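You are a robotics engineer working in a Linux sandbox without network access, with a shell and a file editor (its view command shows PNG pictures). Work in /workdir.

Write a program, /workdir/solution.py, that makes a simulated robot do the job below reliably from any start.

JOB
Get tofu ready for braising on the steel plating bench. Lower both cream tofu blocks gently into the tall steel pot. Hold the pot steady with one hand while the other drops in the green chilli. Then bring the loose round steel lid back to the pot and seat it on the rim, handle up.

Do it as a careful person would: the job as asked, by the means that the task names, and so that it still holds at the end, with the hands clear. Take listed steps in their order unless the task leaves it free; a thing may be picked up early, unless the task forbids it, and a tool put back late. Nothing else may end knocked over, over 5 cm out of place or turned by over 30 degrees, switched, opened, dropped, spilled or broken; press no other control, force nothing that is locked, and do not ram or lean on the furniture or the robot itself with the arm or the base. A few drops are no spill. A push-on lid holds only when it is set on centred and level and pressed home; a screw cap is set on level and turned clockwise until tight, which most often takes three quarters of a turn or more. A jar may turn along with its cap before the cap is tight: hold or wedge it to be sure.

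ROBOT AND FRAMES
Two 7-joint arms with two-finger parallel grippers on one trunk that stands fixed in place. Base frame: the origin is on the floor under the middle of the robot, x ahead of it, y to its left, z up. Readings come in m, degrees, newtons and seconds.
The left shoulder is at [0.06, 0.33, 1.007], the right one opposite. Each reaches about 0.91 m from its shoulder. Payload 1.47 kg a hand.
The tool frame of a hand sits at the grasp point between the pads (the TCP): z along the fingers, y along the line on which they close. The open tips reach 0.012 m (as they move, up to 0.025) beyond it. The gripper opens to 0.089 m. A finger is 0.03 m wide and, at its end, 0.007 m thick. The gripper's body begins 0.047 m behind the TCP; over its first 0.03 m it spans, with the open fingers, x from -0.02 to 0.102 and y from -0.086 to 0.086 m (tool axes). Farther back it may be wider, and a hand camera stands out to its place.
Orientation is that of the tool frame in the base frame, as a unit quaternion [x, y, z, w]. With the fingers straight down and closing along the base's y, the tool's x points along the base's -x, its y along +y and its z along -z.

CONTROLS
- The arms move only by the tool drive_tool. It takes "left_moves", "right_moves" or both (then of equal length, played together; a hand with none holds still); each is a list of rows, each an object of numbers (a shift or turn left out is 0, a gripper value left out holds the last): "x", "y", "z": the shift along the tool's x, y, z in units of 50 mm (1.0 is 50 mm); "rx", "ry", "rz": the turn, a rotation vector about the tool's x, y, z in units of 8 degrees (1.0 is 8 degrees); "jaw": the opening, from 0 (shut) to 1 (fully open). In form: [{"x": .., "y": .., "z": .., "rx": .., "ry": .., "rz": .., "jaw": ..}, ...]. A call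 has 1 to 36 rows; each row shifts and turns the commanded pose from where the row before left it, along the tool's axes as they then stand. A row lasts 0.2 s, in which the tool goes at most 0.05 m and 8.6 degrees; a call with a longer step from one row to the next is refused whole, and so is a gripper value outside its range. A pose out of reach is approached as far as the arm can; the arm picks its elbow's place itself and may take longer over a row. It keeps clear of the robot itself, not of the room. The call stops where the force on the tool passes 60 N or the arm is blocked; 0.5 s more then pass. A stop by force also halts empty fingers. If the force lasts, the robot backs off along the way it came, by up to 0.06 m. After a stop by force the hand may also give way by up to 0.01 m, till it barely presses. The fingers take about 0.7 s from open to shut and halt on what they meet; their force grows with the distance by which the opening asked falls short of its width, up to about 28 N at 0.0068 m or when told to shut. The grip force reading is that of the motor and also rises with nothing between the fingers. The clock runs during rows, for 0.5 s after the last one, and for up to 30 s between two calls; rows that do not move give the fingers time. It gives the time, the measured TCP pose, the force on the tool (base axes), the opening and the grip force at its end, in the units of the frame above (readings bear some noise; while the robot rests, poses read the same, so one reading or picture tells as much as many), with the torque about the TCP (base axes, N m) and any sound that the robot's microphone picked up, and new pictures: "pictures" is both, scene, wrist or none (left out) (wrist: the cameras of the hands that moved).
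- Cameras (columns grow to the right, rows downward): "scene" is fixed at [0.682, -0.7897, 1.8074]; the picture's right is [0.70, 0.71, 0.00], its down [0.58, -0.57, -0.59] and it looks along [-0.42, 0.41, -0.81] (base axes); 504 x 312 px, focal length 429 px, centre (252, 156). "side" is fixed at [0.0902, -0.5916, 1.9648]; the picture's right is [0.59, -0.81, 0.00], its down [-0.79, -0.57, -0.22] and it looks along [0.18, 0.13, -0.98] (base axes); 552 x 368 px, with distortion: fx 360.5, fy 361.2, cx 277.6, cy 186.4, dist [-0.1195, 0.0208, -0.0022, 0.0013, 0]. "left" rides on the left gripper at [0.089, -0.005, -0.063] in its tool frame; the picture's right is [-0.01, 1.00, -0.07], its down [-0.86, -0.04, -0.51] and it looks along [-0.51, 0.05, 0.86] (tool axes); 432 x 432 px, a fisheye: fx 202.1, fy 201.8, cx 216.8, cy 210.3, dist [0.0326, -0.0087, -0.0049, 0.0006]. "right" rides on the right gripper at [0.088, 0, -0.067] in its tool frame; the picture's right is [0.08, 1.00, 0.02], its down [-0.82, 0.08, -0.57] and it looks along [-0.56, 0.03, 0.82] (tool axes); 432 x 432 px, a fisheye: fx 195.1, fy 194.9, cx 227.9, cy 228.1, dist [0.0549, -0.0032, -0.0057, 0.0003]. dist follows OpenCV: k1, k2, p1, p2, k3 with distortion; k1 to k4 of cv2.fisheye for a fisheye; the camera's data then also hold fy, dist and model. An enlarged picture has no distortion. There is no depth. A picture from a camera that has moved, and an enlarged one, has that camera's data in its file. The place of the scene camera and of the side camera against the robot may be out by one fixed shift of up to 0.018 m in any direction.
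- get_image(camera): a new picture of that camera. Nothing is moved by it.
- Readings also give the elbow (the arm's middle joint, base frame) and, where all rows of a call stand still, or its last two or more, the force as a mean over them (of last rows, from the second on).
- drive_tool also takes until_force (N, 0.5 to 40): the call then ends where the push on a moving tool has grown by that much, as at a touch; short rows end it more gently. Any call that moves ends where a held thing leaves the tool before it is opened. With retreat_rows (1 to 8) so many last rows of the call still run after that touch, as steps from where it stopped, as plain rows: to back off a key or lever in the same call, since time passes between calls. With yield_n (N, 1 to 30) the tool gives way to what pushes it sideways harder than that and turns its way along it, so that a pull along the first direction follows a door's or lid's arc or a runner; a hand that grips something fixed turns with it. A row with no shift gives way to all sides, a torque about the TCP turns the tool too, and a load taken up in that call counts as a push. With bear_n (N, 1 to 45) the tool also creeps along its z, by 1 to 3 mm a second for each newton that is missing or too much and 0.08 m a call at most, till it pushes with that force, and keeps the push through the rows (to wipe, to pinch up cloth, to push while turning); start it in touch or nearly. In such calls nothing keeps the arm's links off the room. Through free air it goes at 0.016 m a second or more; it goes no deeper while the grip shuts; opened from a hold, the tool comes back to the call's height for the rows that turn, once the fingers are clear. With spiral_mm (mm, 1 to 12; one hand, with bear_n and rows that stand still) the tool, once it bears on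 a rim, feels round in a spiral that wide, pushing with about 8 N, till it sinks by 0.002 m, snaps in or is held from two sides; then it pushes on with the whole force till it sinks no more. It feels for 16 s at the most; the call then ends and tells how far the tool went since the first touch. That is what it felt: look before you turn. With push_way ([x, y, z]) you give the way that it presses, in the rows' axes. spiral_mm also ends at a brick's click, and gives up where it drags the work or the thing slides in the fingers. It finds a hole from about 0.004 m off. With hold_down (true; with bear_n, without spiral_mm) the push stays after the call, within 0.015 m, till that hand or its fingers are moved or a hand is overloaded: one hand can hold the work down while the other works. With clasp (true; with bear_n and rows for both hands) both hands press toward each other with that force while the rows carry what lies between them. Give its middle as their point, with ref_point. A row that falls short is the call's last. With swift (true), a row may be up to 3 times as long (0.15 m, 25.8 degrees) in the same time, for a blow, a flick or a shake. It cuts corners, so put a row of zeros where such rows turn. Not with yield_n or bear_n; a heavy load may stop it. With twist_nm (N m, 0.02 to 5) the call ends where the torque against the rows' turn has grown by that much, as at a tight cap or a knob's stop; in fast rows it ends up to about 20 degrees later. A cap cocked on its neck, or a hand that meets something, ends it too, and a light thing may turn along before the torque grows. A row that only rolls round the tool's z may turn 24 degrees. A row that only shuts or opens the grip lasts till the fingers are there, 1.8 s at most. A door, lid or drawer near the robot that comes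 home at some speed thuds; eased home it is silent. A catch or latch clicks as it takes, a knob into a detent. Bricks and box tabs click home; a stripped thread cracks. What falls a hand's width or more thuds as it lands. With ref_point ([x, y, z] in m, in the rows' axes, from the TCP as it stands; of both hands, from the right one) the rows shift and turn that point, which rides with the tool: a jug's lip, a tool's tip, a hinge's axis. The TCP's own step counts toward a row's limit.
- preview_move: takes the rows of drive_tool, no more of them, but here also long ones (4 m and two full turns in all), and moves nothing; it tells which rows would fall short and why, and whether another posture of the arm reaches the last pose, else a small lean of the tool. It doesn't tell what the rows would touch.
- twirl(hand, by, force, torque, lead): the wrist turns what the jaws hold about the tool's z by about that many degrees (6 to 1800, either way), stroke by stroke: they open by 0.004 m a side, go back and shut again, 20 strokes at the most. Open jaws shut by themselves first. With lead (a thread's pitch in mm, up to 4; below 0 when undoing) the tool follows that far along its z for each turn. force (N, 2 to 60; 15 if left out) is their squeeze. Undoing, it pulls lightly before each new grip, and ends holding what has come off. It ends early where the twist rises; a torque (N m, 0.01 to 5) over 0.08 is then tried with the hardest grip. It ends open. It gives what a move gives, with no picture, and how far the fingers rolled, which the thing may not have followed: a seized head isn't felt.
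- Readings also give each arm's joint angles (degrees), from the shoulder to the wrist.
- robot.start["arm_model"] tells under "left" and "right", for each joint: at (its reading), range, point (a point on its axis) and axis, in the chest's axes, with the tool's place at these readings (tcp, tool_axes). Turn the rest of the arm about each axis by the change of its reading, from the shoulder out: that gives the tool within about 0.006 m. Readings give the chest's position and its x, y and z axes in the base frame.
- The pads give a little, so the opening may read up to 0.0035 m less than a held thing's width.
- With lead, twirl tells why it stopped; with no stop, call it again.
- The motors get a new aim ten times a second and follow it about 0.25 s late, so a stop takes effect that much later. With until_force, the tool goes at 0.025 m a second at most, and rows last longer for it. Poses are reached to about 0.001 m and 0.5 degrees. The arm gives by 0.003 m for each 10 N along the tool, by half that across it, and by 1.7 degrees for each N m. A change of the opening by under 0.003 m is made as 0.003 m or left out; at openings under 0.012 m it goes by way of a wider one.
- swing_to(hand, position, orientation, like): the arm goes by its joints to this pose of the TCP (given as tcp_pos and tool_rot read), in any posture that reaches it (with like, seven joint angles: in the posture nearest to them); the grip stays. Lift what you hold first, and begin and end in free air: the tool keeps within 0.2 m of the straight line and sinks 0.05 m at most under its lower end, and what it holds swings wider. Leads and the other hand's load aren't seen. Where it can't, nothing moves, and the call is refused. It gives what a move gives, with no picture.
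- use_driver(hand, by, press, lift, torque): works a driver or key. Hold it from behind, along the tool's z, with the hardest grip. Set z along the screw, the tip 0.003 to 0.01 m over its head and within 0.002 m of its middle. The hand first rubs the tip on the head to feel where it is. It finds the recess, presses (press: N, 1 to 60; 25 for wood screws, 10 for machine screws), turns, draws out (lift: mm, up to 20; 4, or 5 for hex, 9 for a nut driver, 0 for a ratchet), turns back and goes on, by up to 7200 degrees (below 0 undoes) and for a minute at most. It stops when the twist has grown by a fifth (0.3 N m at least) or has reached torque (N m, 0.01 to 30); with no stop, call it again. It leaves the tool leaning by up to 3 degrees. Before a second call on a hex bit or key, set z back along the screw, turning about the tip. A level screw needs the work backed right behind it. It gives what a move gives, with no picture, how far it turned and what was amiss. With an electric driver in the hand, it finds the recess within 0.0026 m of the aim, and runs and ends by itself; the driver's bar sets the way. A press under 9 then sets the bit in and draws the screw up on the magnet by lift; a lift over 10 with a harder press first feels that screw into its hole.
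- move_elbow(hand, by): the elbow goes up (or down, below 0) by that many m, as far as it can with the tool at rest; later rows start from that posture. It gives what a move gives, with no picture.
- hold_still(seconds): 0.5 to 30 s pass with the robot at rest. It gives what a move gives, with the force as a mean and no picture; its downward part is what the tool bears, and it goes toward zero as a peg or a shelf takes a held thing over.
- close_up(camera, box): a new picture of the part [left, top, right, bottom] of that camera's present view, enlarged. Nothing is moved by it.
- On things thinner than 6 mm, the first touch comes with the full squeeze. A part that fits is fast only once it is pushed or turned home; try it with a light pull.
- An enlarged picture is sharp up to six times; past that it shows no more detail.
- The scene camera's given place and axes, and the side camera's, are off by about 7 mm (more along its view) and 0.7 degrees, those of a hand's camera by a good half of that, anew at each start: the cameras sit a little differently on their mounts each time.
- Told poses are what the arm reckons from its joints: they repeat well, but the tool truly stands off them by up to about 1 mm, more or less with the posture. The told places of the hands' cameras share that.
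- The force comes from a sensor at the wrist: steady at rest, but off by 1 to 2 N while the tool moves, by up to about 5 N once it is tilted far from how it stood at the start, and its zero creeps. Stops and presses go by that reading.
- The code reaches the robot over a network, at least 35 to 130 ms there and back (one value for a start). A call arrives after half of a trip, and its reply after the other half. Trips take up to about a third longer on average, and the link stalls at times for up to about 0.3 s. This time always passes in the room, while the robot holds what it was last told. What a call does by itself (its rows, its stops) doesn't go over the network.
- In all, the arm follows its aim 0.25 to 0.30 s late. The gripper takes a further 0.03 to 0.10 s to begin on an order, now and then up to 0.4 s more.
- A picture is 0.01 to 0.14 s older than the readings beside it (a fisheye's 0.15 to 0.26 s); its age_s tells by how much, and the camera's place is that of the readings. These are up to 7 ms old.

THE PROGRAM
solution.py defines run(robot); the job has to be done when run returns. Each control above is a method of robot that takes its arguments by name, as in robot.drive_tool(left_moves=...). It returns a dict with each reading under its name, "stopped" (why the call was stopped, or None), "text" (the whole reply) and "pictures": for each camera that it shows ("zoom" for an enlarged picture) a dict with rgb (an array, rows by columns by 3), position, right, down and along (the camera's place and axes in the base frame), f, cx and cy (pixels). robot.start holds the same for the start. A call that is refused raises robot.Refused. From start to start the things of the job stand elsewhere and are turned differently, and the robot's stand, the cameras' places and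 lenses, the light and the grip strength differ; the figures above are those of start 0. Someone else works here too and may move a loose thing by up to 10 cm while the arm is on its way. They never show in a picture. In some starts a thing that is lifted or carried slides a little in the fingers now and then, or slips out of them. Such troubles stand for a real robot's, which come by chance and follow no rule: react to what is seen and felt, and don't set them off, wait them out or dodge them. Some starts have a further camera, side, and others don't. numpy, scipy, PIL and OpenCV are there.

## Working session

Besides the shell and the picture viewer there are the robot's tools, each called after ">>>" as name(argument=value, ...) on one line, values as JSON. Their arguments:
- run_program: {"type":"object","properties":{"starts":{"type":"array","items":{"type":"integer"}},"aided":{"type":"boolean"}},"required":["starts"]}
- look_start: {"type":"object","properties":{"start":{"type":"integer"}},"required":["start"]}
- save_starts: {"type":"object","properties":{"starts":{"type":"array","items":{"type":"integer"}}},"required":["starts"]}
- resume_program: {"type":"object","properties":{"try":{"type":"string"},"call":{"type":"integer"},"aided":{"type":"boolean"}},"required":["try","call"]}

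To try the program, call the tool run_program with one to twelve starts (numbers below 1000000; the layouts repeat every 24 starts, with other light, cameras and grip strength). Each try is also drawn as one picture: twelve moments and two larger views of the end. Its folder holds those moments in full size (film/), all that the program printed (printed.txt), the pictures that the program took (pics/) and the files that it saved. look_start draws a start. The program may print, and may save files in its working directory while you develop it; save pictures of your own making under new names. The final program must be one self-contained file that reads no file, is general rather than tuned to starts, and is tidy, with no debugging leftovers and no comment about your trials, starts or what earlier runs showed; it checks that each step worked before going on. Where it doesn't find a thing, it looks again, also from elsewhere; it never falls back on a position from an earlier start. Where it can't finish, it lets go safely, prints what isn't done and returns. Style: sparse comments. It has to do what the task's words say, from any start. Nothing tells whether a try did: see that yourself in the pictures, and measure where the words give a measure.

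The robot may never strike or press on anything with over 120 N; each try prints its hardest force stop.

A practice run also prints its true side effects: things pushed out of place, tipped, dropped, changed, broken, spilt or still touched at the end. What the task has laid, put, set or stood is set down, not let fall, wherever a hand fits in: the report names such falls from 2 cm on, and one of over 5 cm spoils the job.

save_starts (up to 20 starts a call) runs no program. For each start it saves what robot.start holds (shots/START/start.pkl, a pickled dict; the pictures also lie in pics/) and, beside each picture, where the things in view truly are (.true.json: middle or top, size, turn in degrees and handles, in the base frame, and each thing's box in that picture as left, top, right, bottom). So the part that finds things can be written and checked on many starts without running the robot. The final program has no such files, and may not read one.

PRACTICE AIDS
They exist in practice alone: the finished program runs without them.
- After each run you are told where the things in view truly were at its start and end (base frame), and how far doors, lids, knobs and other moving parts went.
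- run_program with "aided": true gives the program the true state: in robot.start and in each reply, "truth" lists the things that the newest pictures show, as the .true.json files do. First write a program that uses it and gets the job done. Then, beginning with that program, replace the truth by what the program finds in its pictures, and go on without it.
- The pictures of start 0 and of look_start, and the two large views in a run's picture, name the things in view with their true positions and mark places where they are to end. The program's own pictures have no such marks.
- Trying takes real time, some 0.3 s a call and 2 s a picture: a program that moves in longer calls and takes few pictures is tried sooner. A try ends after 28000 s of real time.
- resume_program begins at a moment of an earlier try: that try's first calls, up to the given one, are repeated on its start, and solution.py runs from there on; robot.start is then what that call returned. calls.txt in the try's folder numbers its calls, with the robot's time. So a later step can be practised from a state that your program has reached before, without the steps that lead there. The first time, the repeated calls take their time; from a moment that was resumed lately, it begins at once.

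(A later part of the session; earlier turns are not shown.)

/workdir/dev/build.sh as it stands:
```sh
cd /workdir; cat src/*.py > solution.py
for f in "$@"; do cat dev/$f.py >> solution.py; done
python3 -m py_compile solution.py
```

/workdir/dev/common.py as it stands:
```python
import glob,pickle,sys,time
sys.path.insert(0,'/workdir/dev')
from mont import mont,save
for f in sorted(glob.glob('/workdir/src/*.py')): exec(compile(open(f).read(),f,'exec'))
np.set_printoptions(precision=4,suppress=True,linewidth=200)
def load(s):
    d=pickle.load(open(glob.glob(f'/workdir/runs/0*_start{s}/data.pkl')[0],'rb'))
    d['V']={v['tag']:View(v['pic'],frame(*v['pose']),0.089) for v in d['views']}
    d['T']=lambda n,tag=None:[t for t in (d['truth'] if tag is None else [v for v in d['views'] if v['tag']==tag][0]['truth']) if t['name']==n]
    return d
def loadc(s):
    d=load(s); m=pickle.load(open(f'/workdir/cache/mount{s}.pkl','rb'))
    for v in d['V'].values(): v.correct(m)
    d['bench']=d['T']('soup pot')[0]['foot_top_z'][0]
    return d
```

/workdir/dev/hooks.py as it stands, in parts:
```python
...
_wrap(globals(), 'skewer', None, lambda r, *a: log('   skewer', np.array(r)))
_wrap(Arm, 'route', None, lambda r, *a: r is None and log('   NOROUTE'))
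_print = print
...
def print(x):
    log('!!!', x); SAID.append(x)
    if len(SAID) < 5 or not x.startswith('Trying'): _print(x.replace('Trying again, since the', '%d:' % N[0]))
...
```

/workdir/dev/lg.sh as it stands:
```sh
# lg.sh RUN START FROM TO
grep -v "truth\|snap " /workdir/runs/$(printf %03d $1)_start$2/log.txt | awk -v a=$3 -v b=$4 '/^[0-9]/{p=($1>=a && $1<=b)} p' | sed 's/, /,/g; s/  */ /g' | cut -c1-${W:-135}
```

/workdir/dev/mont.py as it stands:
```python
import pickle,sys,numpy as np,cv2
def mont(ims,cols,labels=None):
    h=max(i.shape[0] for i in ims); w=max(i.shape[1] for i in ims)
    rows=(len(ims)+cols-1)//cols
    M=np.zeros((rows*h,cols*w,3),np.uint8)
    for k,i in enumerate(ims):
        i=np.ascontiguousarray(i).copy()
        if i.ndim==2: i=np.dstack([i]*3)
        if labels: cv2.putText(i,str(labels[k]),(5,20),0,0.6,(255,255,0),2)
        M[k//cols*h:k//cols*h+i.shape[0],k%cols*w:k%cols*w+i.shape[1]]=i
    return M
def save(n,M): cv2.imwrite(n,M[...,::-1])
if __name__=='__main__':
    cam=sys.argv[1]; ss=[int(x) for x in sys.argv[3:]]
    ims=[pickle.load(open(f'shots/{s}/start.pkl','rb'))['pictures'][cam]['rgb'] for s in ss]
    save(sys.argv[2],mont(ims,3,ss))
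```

>>> run_program(starts=[168,169,171,180,185,187,190,191], aided=true)

```text
start 168: the program ran to its end; ended at 250 s after 123 calls; force stops 0; side effects: none; picture: runs/102_start168/film.png
truly, at the start (base frame, m): tofu block middle [0.524, -0.366, 0.834]; soup pot middle [0.385, -0.459, 0.909], turned 83.0 degrees; tofu block middle [0.623, -0.277, 0.834]; chilli middle [0.562, -0.183, 0.829], turned -128.0 degrees; pot lid middle [0.065, -0.669, 0.839], turned -112.0 degrees
truly, at the end (base frame, m): tofu block middle [0.396, -0.429, 0.859]; soup pot middle [0.385, -0.459, 0.909], turned 83.0 degrees; tofu block middle [0.623, -0.277, 0.834]; chilli middle [0.562, -0.183, 0.829], turned -128.0 degrees; pot lid middle [0.065, -0.669, 0.839], turned -112.0 degrees; induction plate heat dial middle [0.636, -0.492, 0.855], turned to 210.0 degrees (shut 210.0, open 0.0); tongs middle [0.716, -0.328, 0.834], turned -169.0 degrees; sizzle plate middle [0.825, -0.587, 0.902], turned 131.0 degrees; induction plate middle [0.812, -0.572, 0.851], turned -139.0 degrees; sizzle board middle [0.927, -0.18, 0.927], turned 152.0 degrees; sizzle board middle [0.926, -0.179, 0.903], turned 151.0 degrees; sizzle board middle [0.926, -0.18, 0.879], turned 151.0 degrees; sizzle board middle [0.925, -0.18, 0.855], turned 151.0 degrees; sizzle board middle [0.926, -0.179, 0.831], turned 151.0 degrees; side plate middle [0.772, 0.0, 0.854], turned 111.0 degrees; side plate middle [0.772, 0.0, 0.843], turned -107.0 degrees
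truly, parts that move: induction plate heat dial turns from 210 (shut) to 0 (open) degrees: 210 at the start, 210 to 210 on the way, 210 at the end; microwave time dial turns from 0 (shut) to 330 (open) degrees: 0 at the start, 0 to 0 on the way, 0 at the end
TypeError: <lambda>() got an unexpected keyword argument 'obstacles'

start 169: the program ran to its end; ended at 205 s after 104 calls; force stops 0; side effects: none; picture: runs/102_start169/film.png
truly, at the start (base frame, m): tofu block middle [0.534, -0.345, 0.827]; soup pot middle [0.404, -0.518, 0.902], turned 144.0 degrees; tofu block middle [0.629, -0.252, 0.827]; chilli middle [0.536, -0.165, 0.822], turned -124.0 degrees; pot lid middle [0.159, -0.637, 0.832], turned 115.0 degrees
truly, at the end (base frame, m): tofu block middle [0.434, -0.502, 0.852]; soup pot middle [0.404, -0.518, 0.902], turned 144.0 degrees; tofu block middle [0.629, -0.252, 0.827]; chilli middle [0.536, -0.165, 0.822], turned -124.0 degrees; pot lid middle [0.159, -0.637, 0.832], turned 115.0 degrees; tongs middle [0.705, -0.294, 0.827], turned -173.0 degrees; induction plate heat dial middle [0.652, -0.465, 0.849], turned to 210.0 degrees (shut 210.0, open 0.0); side plate middle [0.527, -0.257, 0.658], turned -160.0 degrees; side plate middle [0.762, -0.002, 0.847], turned -151.0 degrees; sizzle plate middle [0.846, -0.55, 0.895], turned 134.0 degrees; side plate middle [0.762, -0.002, 0.836], turned -9.0 degrees; induction plate middle [0.832, -0.536, 0.844], turned -136.0 degrees; side plate middle [0.527, -0.258, 0.647], turned 117.0 degrees; side plate middle [0.763, -0.001, 0.825], turned -156.0 degrees; side plate middle [0.527, -0.258, 0.636], turned 105.0 degrees; sizzle board middle [0.945, -0.114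, 0.92], turned 155.0 degrees
truly, parts that move: induction plate heat dial turns from 210 (shut) to 0 (open) degrees: 210 at the start, 210 to 210 on the way, 210 at the end
67: right hand lost what it held.
TypeError: <lambda>() got an unexpected keyword argument 'obstacles'

start 171: the program ran to its end; ended at 234 s after 120 calls; force stops 0; side effects: none; picture: runs/102_start171/film.png
truly, at the start (base frame, m): tofu block middle [0.557, -0.275, 0.833]; soup pot middle [0.424, -0.371, 0.908], turned 125.0 degrees; tofu block middle [0.644, -0.175, 0.833]; chilli middle [0.56, -0.065, 0.828], turned 129.0 degrees; pot lid middle [0.262, -0.527, 0.838], turned 159.0 degrees
truly, at the end (base frame, m): tofu block middle [0.437, -0.34, 0.858]; soup pot middle [0.424, -0.371, 0.908], turned 125.0 degrees; tofu block middle [0.644, -0.175, 0.833]; chilli middle [0.56, -0.065, 0.828], turned 129.0 degrees; pot lid middle [0.262, -0.527, 0.838], turned 159.0 degrees; induction plate heat dial middle [0.685, -0.386, 0.855], turned to 210.0 degrees (shut 210.0, open 0.0); tongs middle [0.746, -0.209, 0.833], turned -168.0 degrees; sizzle plate middle [0.885, -0.455, 0.901], turned 139.0 degrees; induction plate middle [0.87, -0.441, 0.851], turned -131.0 degrees; side plate middle [0.736, 0.074, 0.853], turned 115.0 degrees; side plate middle [0.736, 0.073, 0.842], turned -103.0 degrees; side plate middle [0.738, 0.073, 0.832], turned 110.0 degrees; sizzle board middle [0.949, -0.012, 0.926], turned 159.0 degrees; sizzle board middle [0.948, -0.012, 0.902], turned 159.0 degrees; sizzle board middle [0.948, -0.013, 0.878], turned 158.0 degrees; sizzle board middle [0.947, -0.013, 0.854], turned 159.0 degrees
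truly, parts that move: induction plate heat dial turns from 210 (shut) to 0 (open) degrees: 210 at the start, 210 to 210 on the way, 210 at the end
TypeError: <lambda>() got an unexpected keyword argument 'obstacles'

start 180: the program ran to its end; ended at 229 s after 119 calls; force stops 0; side effects: none; picture: runs/102_start180/film.png
truly, at the start (base frame, m): tofu block middle [0.508, -0.411, 0.844]; soup pot middle [0.401, -0.507, 0.919], turned -47.0 degrees; tofu block middle [0.612, -0.323, 0.845]; chilli middle [0.673, -0.225, 0.839], turned -160.0 degrees; pot lid middle [0.1, -0.675, 0.849], turned -179.0 degrees
truly, at the end (base frame, m): tofu block middle [0.431, -0.491, 0.869]; soup pot middle [0.401, -0.507, 0.919], turned -47.0 degrees; tofu block middle [0.612, -0.323, 0.845]; chilli middle [0.673, -0.225, 0.839], turned -160.0 degrees; pot lid middle [0.1, -0.675, 0.849], turned -179.0 degrees; tongs middle [0.679, -0.375, 0.844], turned -170.0 degrees; induction plate heat dial middle [0.618, -0.539, 0.866], turned to 210.0 degrees (shut 210.0, open 0.0); side plate middle [0.751, -0.065, 0.864], turned 169.0 degrees; sizzle plate middle [0.807, -0.636, 0.912], turned 131.0 degrees; induction plate middle [0.794, -0.62, 0.862], turned -139.0 degrees; side plate middle [0.751, -0.065, 0.853], turned -50.0 degrees; side plate middle [0.752, -0.065, 0.842], turned 164.0 degrees; sizzle board middle [0.939, -0.177, 0.937], turned 169.0 degrees; side plate middle [0.567, -0.344, 0.62], turned 39.0 degrees
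truly, parts that move: induction plate heat dial turns from 210 (shut) to 0 (open) degrees: 210 at the start, 210 to 210 on the way, 210 at the end; microwave time dial turns from 0 (shut) to 330 (open) degrees: 0 at the start, 0 to 0 on the way, 0 at the end
TypeError: <lambda>() got an unexpected keyword argument 'obstacles'

start 185: the program ran to its end; ended at 304 s after 156 calls; force stops 0; side effects: none; picture: runs/102_start185/film.png
truly, at the start (base frame, m): tofu block middle [0.521, -0.342, 0.841]; soup pot middle [0.424, -0.532, 0.916], turned 113.0 degrees; tofu block middle [0.615, -0.251, 0.841]; chilli middle [0.301, -0.364, 0.836], turned 3.0 degrees; pot lid middle [0.115, -0.644, 0.846], turned 74.0 degrees
truly, at the end (base frame, m): tofu block middle [0.417, -0.431, 0.866]; soup pot middle [0.399, -0.461, 0.916], turned 113.0 degrees; tofu block middle [0.615, -0.251, 0.841]; chilli middle [0.301, -0.364, 0.836], turned 3.0 degrees; pot lid middle [0.115, -0.644, 0.846], turned 74.0 degrees; induction plate heat dial middle [0.638, -0.464, 0.862], turned to 210.0 degrees (shut 210.0, open 0.0); tongs middle [0.713, -0.266, 0.841], turned -148.0 degrees; sizzle plate middle [0.831, -0.551, 0.909], turned 134.0 degrees; induction plate middle [0.817, -0.537, 0.858], turned -136.0 degrees; side plate middle [0.749, 0.008, 0.861], turned 120.0 degrees; side plate middle [0.749, 0.007, 0.85], turned -98.0 degrees; side plate middle [0.75, 0.007, 0.839], turned 115.0 degrees; sizzle board middle [0.936, -0.117, 0.934], turned 154.0 degrees; sizzle board middle [0.935, -0.116, 0.91], turned 153.0 degrees; sizzle board middle [0.935, -0.117, 0.886], turned 153.0 degrees
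truly, parts that move: induction plate heat dial turns from 210 (shut) to 0 (open) degrees: 210 at the start, 210 to 210 on the way, 210 at the end
TypeError: <lambda>() got an unexpected keyword argument 'obstacles'

start 187: the program ran to its end; ended at 232 s after 123 calls; force stops 0; side effects: none; picture: runs/102_start187/film.png
truly, at the start (base frame, m): tofu block middle [0.5, -0.433, 0.83]; soup pot middle [0.415, -0.613, 0.905], turned 104.0 degrees; tofu block middle [0.597, -0.347, 0.831]; chilli middle [0.292, -0.469, 0.825], turned 42.0 degrees; pot lid middle [0.081, -0.67, 0.835], turned -156.0 degrees
truly, at the end (base frame, m): tofu block middle [0.449, -0.607, 0.855]; soup pot middle [0.415, -0.613, 0.905], turned 104.0 degrees; tofu block middle [0.597, -0.347, 0.831]; chilli middle [0.292, -0.469, 0.825], turned 42.0 degrees; pot lid middle [0.081, -0.67, 0.835], turned -156.0 degrees; tongs middle [0.698, -0.375, 0.83], turned 176.0 degrees; induction plate heat dial middle [0.61, -0.56, 0.852], turned to 210.0 degrees (shut 210.0, open 0.0); side plate middle [0.506, -0.349, 0.661], turned -135.0 degrees; side plate middle [0.506, -0.351, 0.65], turned 141.0 degrees; side plate middle [0.506, -0.35, 0.639], turned 130.0 degrees; side plate middle [0.507, -0.35, 0.628], turned -114.0 degrees; side plate middle [0.762, -0.066, 0.85], turned 149.0 degrees; sizzle plate middle [0.799, -0.657, 0.898], turned 131.0 degrees; induction plate middle [0.786, -0.642, 0.848], turned -139.0 degrees; side plate middle [0.762, -0.066, 0.839], turned -69.0 degrees; side plate middle [0.506, -0.35, 0.617], turned -87.0 degrees
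truly, parts that move: induction plate heat dial turns from 210 (shut) to 0 (open) degrees: 210 at the start, 210 to 210 on the way, 210 at the end; microwave time dial turns from 0 (shut) to 330 (open) degrees: 0 at the start, 0 to 0 on the way, 0 at the end; fan switch turns from 0 (shut) to 34 (open) degrees: -0 at the start, -0 to -0 on the way, -0 at the end; rice cooker lid latch turns from 0 (shut) to 20 (open) degrees: -0 at the start, -0 to -0 on the way, -0 at the end; rice cooker lid turns from 0 (shut) to 88 (open) degrees: -0 at the start, -0 to -0 on the way, -0 at the end
TypeError: <lambda>() got an unexpected keyword argument 'obstacles'

start 190: the program ran to its end; ended at 238 s after 119 calls; force stops 0; side effects: none; picture: runs/102_start190/film.png
truly, at the start (base frame, m): tofu block middle [0.57, -0.284, 0.839]; soup pot middle [0.43, -0.391, 0.915], turned 58.0 degrees; tofu block middle [0.656, -0.186, 0.84]; chilli middle [0.694, -0.07, 0.835], turned 177.0 degrees; pot lid middle [0.234, -0.567, 0.845], turned 61.0 degrees
truly, at the end (base frame, m): tofu block middle [0.441, -0.359, 0.865]; soup pot middle [0.43, -0.391, 0.915], turned 58.0 degrees; tofu block middle [0.656, -0.186, 0.84]; chilli middle [0.694, -0.07, 0.835], turned 177.0 degrees; pot lid middle [0.234, -0.567, 0.845], turned 61.0 degrees; tongs middle [0.741, -0.213, 0.839], turned -156.0 degrees; induction plate heat dial middle [0.697, -0.395, 0.861], turned to 210.0 degrees (shut 210.0, open 0.0); sizzle plate middle [0.897, -0.465, 0.908], turned 139.0 degrees; induction plate middle [0.882, -0.451, 0.857], turned -131.0 degrees; side plate middle [0.547, -0.187, 0.67], turned -131.0 degrees; side plate middle [0.751, 0.086, 0.86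], turned 114.0 degrees; side plate middle [0.547, -0.188, 0.659], turned 145.0 degrees; side plate middle [0.751, 0.085, 0.849], turned -104.0 degrees; side plate middle [0.752, 0.085, 0.838], turned 109.0 degrees; side plate middle [0.548, -0.188, 0.648], turned 134.0 degrees; side plate middle [0.549, -0.188, 0.637], turned -110.0 degrees
truly, parts that move: induction plate heat dial turns from 210 (shut) to 0 (open) degrees: 210 at the start, 210 to 210 on the way, 210 at the end
TypeError: <lambda>() got an unexpected keyword argument 'obstacles'

start 191: the program ran to its end; ended at 224 s after 115 calls; force stops 0; side effects: none; picture: runs/102_start191/film.png
truly, at the start (base frame, m): tofu block middle [0.559, -0.263, 0.843]; soup pot middle [0.475, -0.398, 0.918], turned -41.0 degrees; tofu block middle [0.638, -0.16, 0.843]; chilli middle [0.624, -0.041, 0.838], turned -172.0 degrees; pot lid middle [0.193, -0.636, 0.848], turned 88.0 degrees
truly, at the end (base frame, m): tofu block middle [0.487, -0.365, 0.868]; soup pot middle [0.475, -0.398, 0.918], turned -41.0 degrees; tofu block middle [0.655, -0.174, 0.843]; chilli middle [0.624, -0.041, 0.838], turned -172.0 degrees; pot lid middle [0.193, -0.636, 0.848], turned 88.0 degrees; induction plate heat dial middle [0.691, -0.368, 0.865], turned to 210.0 degrees (shut 210.0, open 0.0); tongs middle [0.731, -0.167, 0.843], turned -112.0 degrees; sizzle plate middle [0.895, -0.428, 0.911], turned 142.0 degrees; induction plate middle [0.879, -0.415, 0.86], turned -128.0 degrees; side plate middle [0.715, 0.113, 0.863], turned 119.0 degrees; side plate middle [0.715, 0.113, 0.852], turned -99.0 degrees; side plate middle [0.716, 0.112, 0.841], turned 115.0 degrees; sizzle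 board middle [0.934, 0.044, 0.936], turned -154.0 degrees; sizzle board middle [0.933, 0.043, 0.912], turned -154.0 degrees
truly, parts that move: induction plate heat dial turns from 210 (shut) to 0 (open) degrees: 210 at the start, 210 to 210 on the way, 210 at the end
TypeError: <lambda>() got an unexpected keyword argument 'obstacles'
```

```bash
cd /workdir && sed -i "s/_wrap(Arm, 'route', None, lambda r, \*a:/_wrap(Arm, 'route', None, lambda r, *a, **k:/" dev/hooks.py; grep -n "'route'" dev/hooks.py; bash dev/build.sh hooks
```

```text
42:_wrap(Arm, 'route', None, lambda r, *a, **k: r is None and log('   NOROUTE'))
```

>>> run_program(starts=[168,169,171,180,185,187,190,191], aided=true)

```text
start 168: the program ran to its end; ended at 639 s after 328 calls; force stops 0; side effects: none; picture: runs/103_start168/film.png
truly, at the start (base frame, m): tofu block middle [0.524, -0.366, 0.834]; soup pot middle [0.385, -0.459, 0.909], turned 83.0 degrees; tofu block middle [0.623, -0.277, 0.834]; chilli middle [0.562, -0.183, 0.829], turned -128.0 degrees; pot lid middle [0.065, -0.669, 0.839], turned -112.0 degrees
truly, at the end (base frame, m): tofu block middle [0.396, -0.428, 0.859]; soup pot middle [0.387, -0.459, 0.909], turned 85.0 degrees; tofu block middle [0.378, -0.49, 0.859]; chilli middle [0.342, -0.516, 1.008], turned -128.0 degrees; pot lid middle [0.388, -0.458, 1.019], turned -89.0 degrees
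truly, parts that move: induction plate heat dial turns from 210 (shut) to 0 (open) degrees: 210 at the start, 210 to 210 on the way, 210 at the end; microwave time dial turns from 0 (shut) to 330 (open) degrees: 0 at the start, 0 to 0 on the way, 0 at the end
286: right hand is empty.

start 169: the program ran to its end; ended at 616 s after 318 calls; force stops 0; side effects: tongs was pushed out of place; picture: runs/103_start169/film.png
truly, at the start (base frame, m): tofu block middle [0.534, -0.345, 0.827]; soup pot middle [0.404, -0.518, 0.902], turned 144.0 degrees; tofu block middle [0.629, -0.252, 0.827]; chilli middle [0.536, -0.165, 0.822], turned -124.0 degrees; pot lid middle [0.159, -0.637, 0.832], turned 115.0 degrees
truly, at the end (base frame, m): tofu block middle [0.433, -0.5, 0.852]; soup pot middle [0.404, -0.518, 0.902], turned 144.0 degrees; tofu block middle [0.662, -0.068, 0.827]; chilli middle [0.536, -0.165, 0.822], turned -124.0 degrees; pot lid middle [0.159, -0.637, 0.832], turned 115.0 degrees
truly, parts that move: induction plate heat dial turns from 210 (shut) to 0 (open) degrees: 210 at the start, 210 to 210 on the way, 210 at the end; microwave time dial turns from 0 (shut) to 330 (open) degrees: 0 at the start, 0 to 0 on the way, 0 at the end
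143: fingers missed the tongs.
223: fingers met something above the tofu block.
233: tofu block or something near it has moved.
247: right hand lost what it held.
Stopped, since every try went wrong. Not done: both tofu blocks into the pot; the chilli into the held pot; the lid onto the pot.

start 171: the program ran to its end; ended at 537 s after 294 calls; force stops 0; side effects: tongs tipped; tongs was pushed out of place; picture: runs/103_start171/film.png
truly, at the start (base frame, m): tofu block middle [0.557, -0.275, 0.833]; soup pot middle [0.424, -0.371, 0.908], turned 125.0 degrees; tofu block middle [0.644, -0.175, 0.833]; chilli middle [0.56, -0.065, 0.828], turned 129.0 degrees; pot lid middle [0.262, -0.527, 0.838], turned 159.0 degrees
truly, at the end (base frame, m): tofu block middle [0.435, -0.339, 0.858]; soup pot middle [0.424, -0.371, 0.908], turned 125.0 degrees; tofu block middle [0.557, -0.342, 0.834]; chilli middle [0.56, -0.065, 0.828], turned 129.0 degrees; pot lid middle [0.262, -0.527, 0.838], turned 159.0 degrees
truly, parts that move: induction plate heat dial turns from 210 (shut) to 0 (open) degrees: 210 at the start, 210 to 210 on the way, 210 at the end
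218: fingers missed the tongs.
Stopped, since the tongs is nowhere to be seen. Not done: both tofu blocks into the pot; the chilli into the held pot; the lid onto the pot.

start 180: the program ran to its end; ended at 612 s after 285 calls; force stops 0; side effects: tongs on the floor; tongs was pushed out of place; tongs was dropped, not set down; picture: runs/103_start180/film.png
truly, at the start (base frame, m): tofu block middle [0.508, -0.411, 0.844]; soup pot middle [0.401, -0.507, 0.919], turned -47.0 degrees; tofu block middle [0.612, -0.323, 0.845]; chilli middle [0.673, -0.225, 0.839], turned -160.0 degrees; pot lid middle [0.1, -0.675, 0.849], turned -179.0 degrees
truly, at the end (base frame, m): tofu block middle [0.331, -0.592, 0.869]; soup pot middle [0.301, -0.609, 0.919], turned -48.0 degrees; tofu block middle [0.516, -0.249, 0.844]; chilli middle [0.687, -0.299, 0.838], turned 163.0 degrees; pot lid middle [0.1, -0.675, 0.849], turned -179.0 degrees
truly, parts that move: induction plate heat dial turns from 210 (shut) to 0 (open) degrees: 210 at the start, 210 to 210 on the way, 210 at the end; microwave time dial turns from 0 (shut) to 330 (open) degrees: 0 at the start, 0 to 0 on the way, 0 at the end
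Trying again, since stopped in row 22 (left hand): the arm was blocked (arm near the other arm); the commanded pose is now the measured one.
210: fingers missed the tongs.
Stopped, since the tongs is nowhere to be seen. Not done: both tofu blocks into the pot; the chilli into the held pot; the lid onto the pot.

start 185: the program ran to its end; ended at 476 s after 250 calls; force stops 0; side effects: none; picture: runs/103_start185/film.png
truly, at the start (base frame, m): tofu block middle [0.521, -0.342, 0.841]; soup pot middle [0.424, -0.532, 0.916], turned 113.0 degrees; tofu block middle [0.615, -0.251, 0.841]; chilli middle [0.301, -0.364, 0.836], turned 3.0 degrees; pot lid middle [0.115, -0.644, 0.846], turned 74.0 degrees
truly, at the end (base frame, m): tofu block middle [0.454, -0.515, 0.866]; soup pot middle [0.424, -0.532, 0.916], turned 113.0 degrees; tofu block middle [0.4, -0.546, 0.856]; chilli middle [0.435, -0.561, 0.84], turned 17.0 degrees; pot lid middle [0.424, -0.53, 1.026], turned -70.0 degrees
truly, parts that move: induction plate heat dial turns from 210 (shut) to 0 (open) degrees: 210 at the start, 210 to 210 on the way, 210 at the end; microwave time dial turns from 0 (shut) to 330 (open) degrees: 0 at the start, 0 to 0 on the way, 0 at the end

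start 187: the program ran to its end; ended at 604 s after 324 calls; force stops 0; side effects: none; picture: runs/103_start187/film.png
truly, at the start (base frame, m): tofu block middle [0.5, -0.433, 0.83]; soup pot middle [0.415, -0.613, 0.905], turned 104.0 degrees; tofu block middle [0.597, -0.347, 0.831]; chilli middle [0.292, -0.469, 0.825], turned 42.0 degrees; pot lid middle [0.081, -0.67, 0.835], turned -156.0 degrees
truly, at the end (base frame, m): tofu block middle [0.449, -0.607, 0.855]; soup pot middle [0.415, -0.613, 0.905], turned 103.0 degrees; tofu block middle [0.38, -0.619, 0.855]; chilli middle [0.415, -0.607, 0.897], turned -2.0 degrees; pot lid middle [0.417, -0.614, 1.015], turned 100.0 degrees
truly, parts that move: induction plate heat dial turns from 210 (shut) to 0 (open) degrees: 210 at the start, 210 to 210 on the way, 210 at the end; microwave time dial turns from 0 (shut) to 330 (open) degrees: 0 at the start, 0 to 0 on the way, 0 at the end; fan switch turns from 0 (shut) to 34 (open) degrees: -0 at the start, -0 to -0 on the way, -0 at the end; rice cooker lid latch turns from 0 (shut) to 20 (open) degrees: -0 at the start, -0 to -0 on the way, -0 at the end; rice cooker lid turns from 0 (shut) to 88 (open) degrees: -0 at the start, -0 to -0 on the way, -0 at the end
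290: lid or something near it has moved.

start 190: the program ran to its end; ended at 642 s after 330 calls; force stops 0; side effects: none; picture: runs/103_start190/film.png
truly, at the start (base frame, m): tofu block middle [0.57, -0.284, 0.839]; soup pot middle [0.43, -0.391, 0.915], turned 58.0 degrees; tofu block middle [0.656, -0.186, 0.84]; chilli middle [0.694, -0.07, 0.835], turned 177.0 degrees; pot lid middle [0.234, -0.567, 0.845], turned 61.0 degrees
truly, at the end (base frame, m): tofu block middle [0.443, -0.358, 0.865]; soup pot middle [0.428, -0.39, 0.915], turned 57.0 degrees; tofu block middle [0.419, -0.423, 0.865]; chilli middle [0.432, -0.393, 0.905], turned -125.0 degrees; pot lid middle [0.428, -0.391, 1.025], turned -120.0 degrees
truly, parts that move: induction plate heat dial turns from 210 (shut) to 0 (open) degrees: 210 at the start, 210 to 210 on the way, 210 at the end

start 191: the program ran to its end; ended at 823 s after 427 calls; force stops 0; side effects: tongs tipped; tongs was pushed out of place; picture: runs/103_start191/film.png
truly, at the start (base frame, m): tofu block middle [0.559, -0.263, 0.843]; soup pot middle [0.475, -0.398, 0.918], turned -41.0 degrees; tofu block middle [0.638, -0.16, 0.843]; chilli middle [0.624, -0.041, 0.838], turned -172.0 degrees; pot lid middle [0.193, -0.636, 0.848], turned 88.0 degrees
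truly, at the end (base frame, m): tofu block middle [0.484, -0.363, 0.868]; soup pot middle [0.472, -0.397, 0.918], turned -41.0 degrees; tofu block middle [0.462, -0.425, 0.858]; chilli middle [0.482, -0.431, 0.87], turned 18.0 degrees; pot lid middle [0.474, -0.397, 1.028], turned 140.0 degrees
truly, parts that move: induction plate heat dial turns from 210 (shut) to 0 (open) degrees: 210 at the start, 210 to 210 on the way, 210 at the end; rice cooker lid latch turns from 0 (shut) to 20 (open) degrees: -0 at the start, -0 to -0 on the way, -0 at the end; rice cooker lid turns from 0 (shut) to 88 (open) degrees: -0 at the start, -0 to -0 on the way, -0 at the end; microwave time dial turns from 0 (shut) to 330 (open) degrees: 0 at the start, 0 to 0 on the way, 0 at the end; microwave start button slides from 0 (shut) to 2 (open) mm: -0 at the start, -0 to -0 on the way, -0 at the end; fan switch turns from 0 (shut) to 34 (open) degrees: -0 at the start, -0 to -0 on the way, -0 at the end; rice cook key slides from 0 (shut) to 4 (open) mm: -0 at the start, -0 to -0 on the way, -0 at the end
255: fingers missed the tongs.
```

```bash
cd /workdir; f(){ W=125 bash dev/lg.sh 103 $1 $2 $3 | grep -v "skewer\|find\|fit " | sed 's/advance\///; s/strip\///; s/ q\[[^]]*\]//'; echo; }; f 169 126 145; f 171 196 219
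```

```text
126 280s regrip/feel/move r[0.6498,-0.1864,0.9155] F[-1.6,0.0,0.4] g36.4/1.1 
127 287s regrip/feel/move r[0.602,-0.1473,1.0156] F[0.1,-0.3,0.3] g36.4/0.0 
128 289s regrip/feel/move r[0.6024,-0.1489,1.0005] F[0.0,-0.9,0.5] g36.4/0.0 TOUCH
129 290s regrip/feel/move r[0.6024,-0.1481,0.9952] F[0.0,-1.8,0.9] g36.4/0.4 TOUCH
130 292s regrip/feel/move r[0.6015,-0.1483,0.9897] F[-0.7,-1.7,1.3] g36.4/0.0 TOUCH
131 293s regrip/feel/move r[0.6026,-0.1472,0.9854] F[-0.8,-1.0,1.1] g36.0/0.0 TOUCH
132 295s regrip/feel/move r[0.6009,-0.1483,0.977] F[-0.3,-1.8,0.8] g36.4/0.1 TOUCH
133 296s regrip/feel/move r[0.602,-0.1481,0.9719] F[-0.4,-1.7,0.4] g36.4/0.7 TOUCH
134 298s regrip/feel/move r[0.6021,-0.148,0.9655] F[-0.1,-1.5,0.6] g36.4/0.5 TOUCH
135 299s regrip/feel/move r[0.6008,-0.1476,0.9604] F[-0.2,-1.1,0.7] g36.4/0.0 TOUCH
136 300s regrip/feel/move r[0.602,-0.1472,0.9575] F[-0.9,-1.6,3.3] g36.0/0.0 
137 301s regrip/jaw r[0.6022,-0.1466,0.9566] F[0.2,-0.5,0.6] g0.0/21.0 
138 303s regrip/jaw r[0.6026,-0.1475,0.9563] F[-1.4,-0.6,1.2] g36.0/0.0 
139 306s feel/move l[0.669,-0.1004,1.011] F[-0.2,1.7,-0.7] g18.1/27.8 TOUCH
140 307s feel/move l[0.6742,-0.1023,1.0101] F[0.4,2.0,-0.1] g18.1/27.9 TOUCH
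141 308s feel/move l[0.6779,-0.1059,1.0095] F[-0.4,1.5,-0.5] g18.1/28.1 TOUCH
142 310s feel/move l[0.6841,-0.108,1.0085] F[0.4,2.0,0.0] g18.1/28.4 TOUCH
143 311s feel/move l[0.6869,-0.1103,1.0078] F[0.4,2.2,0.6] g18.1/28.3 TOUCH
!!! Trying again,since the fingers missed the tongs.
144 312s recovering/clear_hands/withdraw/jaw l[0.687,-0.1103,1.0075] F[0.1,2.2,-0.3] g45.2/0.1 
145 314s recovering/clear_hands/withdraw/move l[0.6557,-0.0719,1.0423] F[0.1,2.1,-0.3] g45.2/0.3 

196 378s push_off r[0.5745,-0.3042,0.8519] F[-1.5,10.9,2.8] g12.6/9.0 
197 379s push_off r[0.5744,-0.3066,0.8526] F[-1.6,10.0,2.0] g12.6/9.0 
198 380s push_off r[0.5746,-0.3042,0.8522] F[-1.5,10.2,2.6] g12.6/9.1 
199 380s push_off r[0.5752,-0.3062,0.8531] F[-1.7,9.8,2.5] g12.6/9.1 
200 381s push_off/move r[0.574,-0.3007,0.8542] F[-1.2,7.5,1.6] g12.9/9.8 
201 382s push_off/move r[0.5747,-0.2926,0.8559] F[-1.2,6.6,1.5] g12.9/9.5 
202 383s push_off/move r[0.573,-0.2838,0.8587] F[-1.0,5.5,0.7] g12.9/10.0 
203 384s push_off/move r[0.5731,-0.2777,0.8602] F[-0.9,3.3,0.0] g12.9/10.0 
204 384s push_off/move r[0.5724,-0.2726,0.8611] F[-0.1,-4.1,-3.2] g12.9/9.7 
205 385s jaw r[0.5722,-0.2724,0.8616] F[-0.3,-4.0,-2.8] g35.9/0.1 
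206 387s regrip/feel/move r[0.5723,-0.2699,0.8625] F[-0.5,0.0,0.0] g35.9/0.3 TOUCH
207 388s regrip/feel/move r[0.5725,-0.2705,0.8681] F[-0.4,-1.8,-0.3] g35.9/0.4 TOUC
208 389s regrip/feel/move r[0.572,-0.2715,0.8742] F[0.0,-2.0,-1.4] g35.9/0.2 TOUCH
209 391s regrip/feel/move r[0.5728,-0.2689,0.8741] F[0.5,-1.5,-1.5] g35.9/1.1 TOUCH
210 392s regrip/feel/move r[0.5725,-0.2667,0.8742] F[0.5,-0.7,-1.1] g36.3/1.0 TOUCH
211 393s regrip/feel/move r[0.5719,-0.2648,0.875] F[0.7,-0.8,-1.7] g36.3/1.0 TOUCH
212 394s regrip/feel/move r[0.5718,-0.2621,0.8745] F[0.6,-0.7,-1.3] g36.3/1.0 TOUCH
213 396s regrip/feel/move r[0.5719,-0.2602,0.8748] F[0.7,-0.8,-1.2] g36.3/0.9 TOUCH
214 397s feel/move l[0.5639,-0.0179,0.9372] F[1.2,-0.7,2.4] g18.5/27.9 TOUCH
215 398s feel/move l[0.5643,-0.0193,0.9333] F[0.6,-0.2,1.2] g18.5/27.4 TOUCH
216 400s feel/move l[0.5638,-0.0208,0.9265] F[1.0,0.2,0.8] g18.5/28.3 TOUCH
217 402s feel/move l[0.5637,-0.023,0.9209] F[1.3,0.4,0.8] g18.5/27.9 TOUCH
218 403s feel/move l[0.5637,-0.0249,0.9137] F[1.0,0.5,0.6] g18.1/27.8 TOUCH
!!! Trying again,since the fingers missed the tongs.
219 404s recovering/clear_hands/withdraw/jaw l[0.5638,-0.0256,0.9136] F[1.2,-2.1,0.3] g45.1/0.4 
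```

```bash
cd /workdir && cat > dev/f.sh <<'EOF'
W=400 bash /workdir/dev/lg.sh $1 $2 $3 $4 | grep -v "skewer\|find\|fit " | sed 's/advance\///; s/strip\///; s/ q\[[^]]*\]//; s/\(\.[0-9][0-9][0-9]\)[0-9]/\1/g; s/0\././g; s/ [0-9]*s / /' | cut -c1-130
EOF
bash dev/f.sh 103 169 114 125; grep skewer runs/103_start169/log.txt | sed -n 5p; echo; bash dev/f.sh 103 171 188 195; grep -c "push_off/move" runs/103_start171/log.txt;  echo; grep "push_off\|wipe\|!!!" runs/103_start191/log.txt | awk '{printf $1" "}'; echo; grep "push_off\|wipe\|!!!" runs/103_start180/log.txt | awk '{printf $1" "}'; echo;  grep "push_off\|wipe\|!!!" runs/103_start171/log.txt | awk '{printf $1" "}'
```

```text
114 move r[.664,-.205,.941] F[.2,-.2,-1.7] g4.1/25.4 
115 travel l[.675,-.112,1.040] F[.2,2.1,.2] g54.7/.2 
116 feel/move l[.705,-.152,1.005] F[.1,2.2,.2] g54.7/.0 
117 jaw l[.704,-.151,1.005] F[-.2,2.8,.2] g18.1/28.0 
118 jaw r[.664,-.205,.941] F[.3,-.5,.5] g9.9/.1 
119 push_off/move r[.654,-.231,.971] F[.0,.1,.1] g9.9/.0 
120 push_off/move r[.630,-.268,.911] F[.1,-.2,.4] g9.9/.0 
121 push_off r[.651,-.239,.895] F[-19.5,-2.9,31.5] g12.0/5.1 
122 push_off r[.649,-.203,.856] F[-.2,-.9,.7] g1.4/.2 the held thing left the tool
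123 wipe/move l[.642,-.091,1.040] F[7.0,-9.6,-17.4] g18.1/28.0 
124 jaw r[.650,-.186,.875] F[-1.2,-1.1,-.3] g36.0/.0 
125 regrip/feel/move r[.600,-.165,.956] F[1.0,-.8,-.2] g36.4/.5 
   skewer [ 0.015 -1.     0.168  0.236]

188 jaw l[.558,-.035,.935] F[1.0,-.8,3.0] g2.0/27.6 
189 jaw r[.562,-.153,.904] F[.1,-.1,.3] g1.0/.1 
190 push_off/move r[.561,-.145,.891] F[.0,-.4,.4] g1.0/.0 
191 push_off/move r[.560,-.145,.890] F[.3,-.3,.3] g1.0/.0 
192 push_off r[.570,-.258,.854] F[-1.3,1.4,3.9] g12.6/7.3 
193 push_off r[.571,-.267,.852] F[-1.5,11.0,4.4] g12.6/8.6 
194 push_off r[.572,-.284,.852] F[-1.7,11.5,3.5] g12.9/9.1 
195 push_off r[.573,-.288,.852] F[-1.6,1.5,3.3] g12.9/8.6 
17

228 229 230 231 !!! 
!!! 185 186 187 188 !!! !!! 
133 134 135 136 137 138 139 140 141 142 143 144 145 146 147 148 149 150 190 191 192 193 194 195 196 197 198 199 200 201 202 203 204 !!! !!! 
```

```bash
cd /workdir && sed -i 's/s\/0\\\.\/\.\/g/s\/\\b0\\.\/.\/g/' dev/f.sh; grep "^12[23] " runs/103_start169/log.txt | cut -c1-260;  grep "^117 " runs/103_start169/log.txt | cut -c1-260; echo; bash dev/f.sh 103 191 226 237;  grep "^231 \|^226 " runs/103_start191/log.txt | cut -c1-260; echo; bash dev/f.sh 103 180 183 193; grep "^188 \|^183 " runs/103_start180/log.txt | cut -c1-260
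```

```text
122 264s advance/strip/push_off r[0.6492, -0.2036, 0.8561] F[-0.2, -0.9, 0.7] g10.4/0.2 q[11, 28, -14, 110, 81, 55, -120] the held thing left the tool
123 266s advance/strip/wipe/move l[0.6425, -0.0916, 1.0401] F[7.0, -9.6, -17.4] g18.1/28.0 q[9, 23, 31, 101, 33, 6, -6] 
117 256s advance/strip/jaw l[0.7048, -0.1515, 1.0051] F[-0.2, 2.8, 0.2] g18.1/28.0 q[21, 41, 20, 78, 25, 10, 0] 

226 jaw l[.490,-.279,.99] F[-.7,-.8,3.3] g17.9/27.5 
227 jaw r[.509,-.341,.955] F[-.5,.5,.4] g9.9/.1 
228 push_off/move r[.524,-.358,.988] F[-.4,.2,.7] g9.9/.1 
229 push_off/move r[.551,-.407,.938] F[-.5,.3,.4] g9.9/.1 
230 push_off r[.525,-.373,.892] F[-.3,.5,.3] g9.1/.1 
231 wipe/move l[.398,-.308,1.007] F[-.2,5.5,.7] g17.7/28.1 the arm was blocked
232 jaw r[.512,-.360,.899] F[-.5,.4,.5] g35.9/.1 
233 regrip/feel/move r[.446,-.366,.955] F[-.4,.2,.2] g35.9/.2 TOUCH
234 regrip/feel/move r[.442,-.366,.958] F[-.4,.2,.3] g35.9/.1 TOUCH
235 regrip/feel/move r[.439,-.367,.960] F[-.6,.7,.6] g35.9/.1 TOUCH
236 regrip/feel/move r[.436,-.367,.963] F[-.5,.3,.5] g35.9/.1 TOUCH
237 regrip/feel/move r[.435,-.367,.964] F[-.4,-.1,.4] g35.9/.0 TOUCH
226 478s advance/strip/jaw l[0.4905, -0.279, 0.99] F[-0.7, -0.8, 3.3] g17.9/27.5 q[27, 52, 20, 61, 59, 67, 22] 
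231 487s advance/strip/wipe/move l[0.3984, -0.3081, 1.0072] F[-0.2, 5.5, 0.7] g17.7/28.1 q[32, 36, 22, 83, 67, 52, 18] the arm was blocked

183 jaw l[.601,-.294,1.007] F[.4,.9,.8] g18.0/21.8 
184 jaw r[.540,-.307,.963] F[.2,-.3,.2] g10.0/.2 
185 push_off/move r[.520,-.317,.997] F[.3,-.7,.0] g10.0/.0 
186 push_off/move r[.468,-.332,.937] F[.1,-.3,.1] g10.0/.1 
187 push_off r[.511,-.313,.894] F[.1,-.1,.3] g10.0/.0 
188 wipe/move l[.689,-.165,1.155] F[.8,-.1,-.6] g18.0/21.5 
189 jaw r[.511,-.312,.895] F[.0,-.3,.1] g36.0/.2 
190 regrip/feel/move r[.552,-.265,.970] F[-.7,-.6,-.8] g36.0/.0 TOUCH
191 regrip/feel/move r[.554,-.264,.972] F[-1.0,-.2,-1.3] g36.0/.0 TOUCH
192 regrip/feel/move r[.554,-.264,.974] F[-.6,-.3,-1.4] g36.0/.0 TOUCH
193 regrip/feel/move r[.556,-.262,.976] F[-.6,-.5,-1.2] g36.0/.0 TOUCH
183 418s advance/strip/jaw l[0.6015, -0.2947, 1.007] F[0.4, 0.9, 0.8] g18.0/21.8 q[27, 49, 30, 68, 95, 20, -82] 
188 429s advance/strip/wipe/move l[0.6892, -0.1654, 1.1558] F[0.8, -0.1, -0.6] g18.0/21.5 q[17, 38, 20, 65, 73, 37, -52] 
```

```bash
cd /workdir; grep -n "def stroke" -A14 bak/v090.py | cut -c1-150; grep -n "def push_off" -A22 bak/v090.py | sed -n 5,18p| cut -c1-120; cd dev; python3 - <<'EOF'
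from common import *
import glob
for run in ['089_start147','089_start152','089_start157','089_start160','090_start163','075_start3','103_start171','103_start187']:
    r=pickle.load(open(f'/workdir/runs/{run}/rec.pkl','rb'))
    s=[x for x in r['snaps'] if 'strip/pick' in x['where']][0]
    print(run,'hold tilt %.0f'%np.degrees(np.arcsin(s['tool'][2,0])),end='; ')
EOF
bash f.sh 103 171 134 139
```

```text
1502:def stroke(hold, side):
1503-    """Stations of the fingers in the tongs' frame, reaching below the block: six up to the arm's tip and two beyond."""
1504-    x = np.r_[np.linspace(hold[0, 3], Tongs.LENGTH + 0.022, 6), Tongs.LENGTH + 0.043, Tongs.LENGTH + 0.063]
1505-    return frame(Tongs.arm(x, side) - Tongs.arm(x[0], side) - 0.016 * UP) @ hold
1506-
1507-
1508-def above_bench(room, poses):
1509-    lowest = carried(poses, hand_points(0.01)[:60])[..., 2].min(-1)
1510-    return raised(poses, np.maximum(room.height + 0.004 - lowest, 0)[:, None])
1511-
1512-
1513-def plan_strip(room, block, grip, side):
1514-    """Where to hold the tongs, tips down over a free place, so that both hands can work on them.
1515-
1516-    Gives the cost, the near hand's pose there and its stroke, and the far hand's pose.
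1565-    """
1566-    rest = arm.read("ft_force")
1567-    strokes = [[1, 2, 3, 4, 5], [5], [4, 6], [6], [5, 7], [7], [5, 7], [7]]
1568-    with contextlib.suppress(Trouble):
1569-        arm.move(path[0])
1570-        if doubtful and arm.follow(path[strokes.pop(0)], until_force=22):
1571-            return False
1572-        for stations in strokes:
1573-            with contextlib.suppress(Dropped):
1574-                arm.follow(path[stations])
1575-            push = norm(arm.read("ft_force") - rest)
1576-            if not 2.5 < push < 42:
1577-                return push <= 2.5
1578-    return False
089_start147 hold tilt 10; 089_start152 hold tilt 10; 089_start157 hold tilt 10; 089_start160 hold tilt 40; 090_start163 hold tilt 10; 075_start3 hold tilt 10; 103_start171 hold tilt 10; 103_start187 hold tilt 10; 134 push_off/move r[.509,-.155,.884] F[.1,-.4,.3] g10.0/.0 
135 push_off r[.551,-.262,.855] F[-6.6,16.7,6.9] g13.3/10.2 
136 push_off r[.553,-.274,.852] F[-6.1,18.0,7.8] g12.9/10.5 
137 push_off r[.559,-.289,.853] F[-7.3,21.6,7.5] g13.3/10.4 
138 push_off r[.560,-.296,.851] F[-6.2,19.8,6.8] g13.3/11.4 
139 push_off r[.565,-.308,.852] F[-7.6,21.4,6.1] g14.1/12.5 
```

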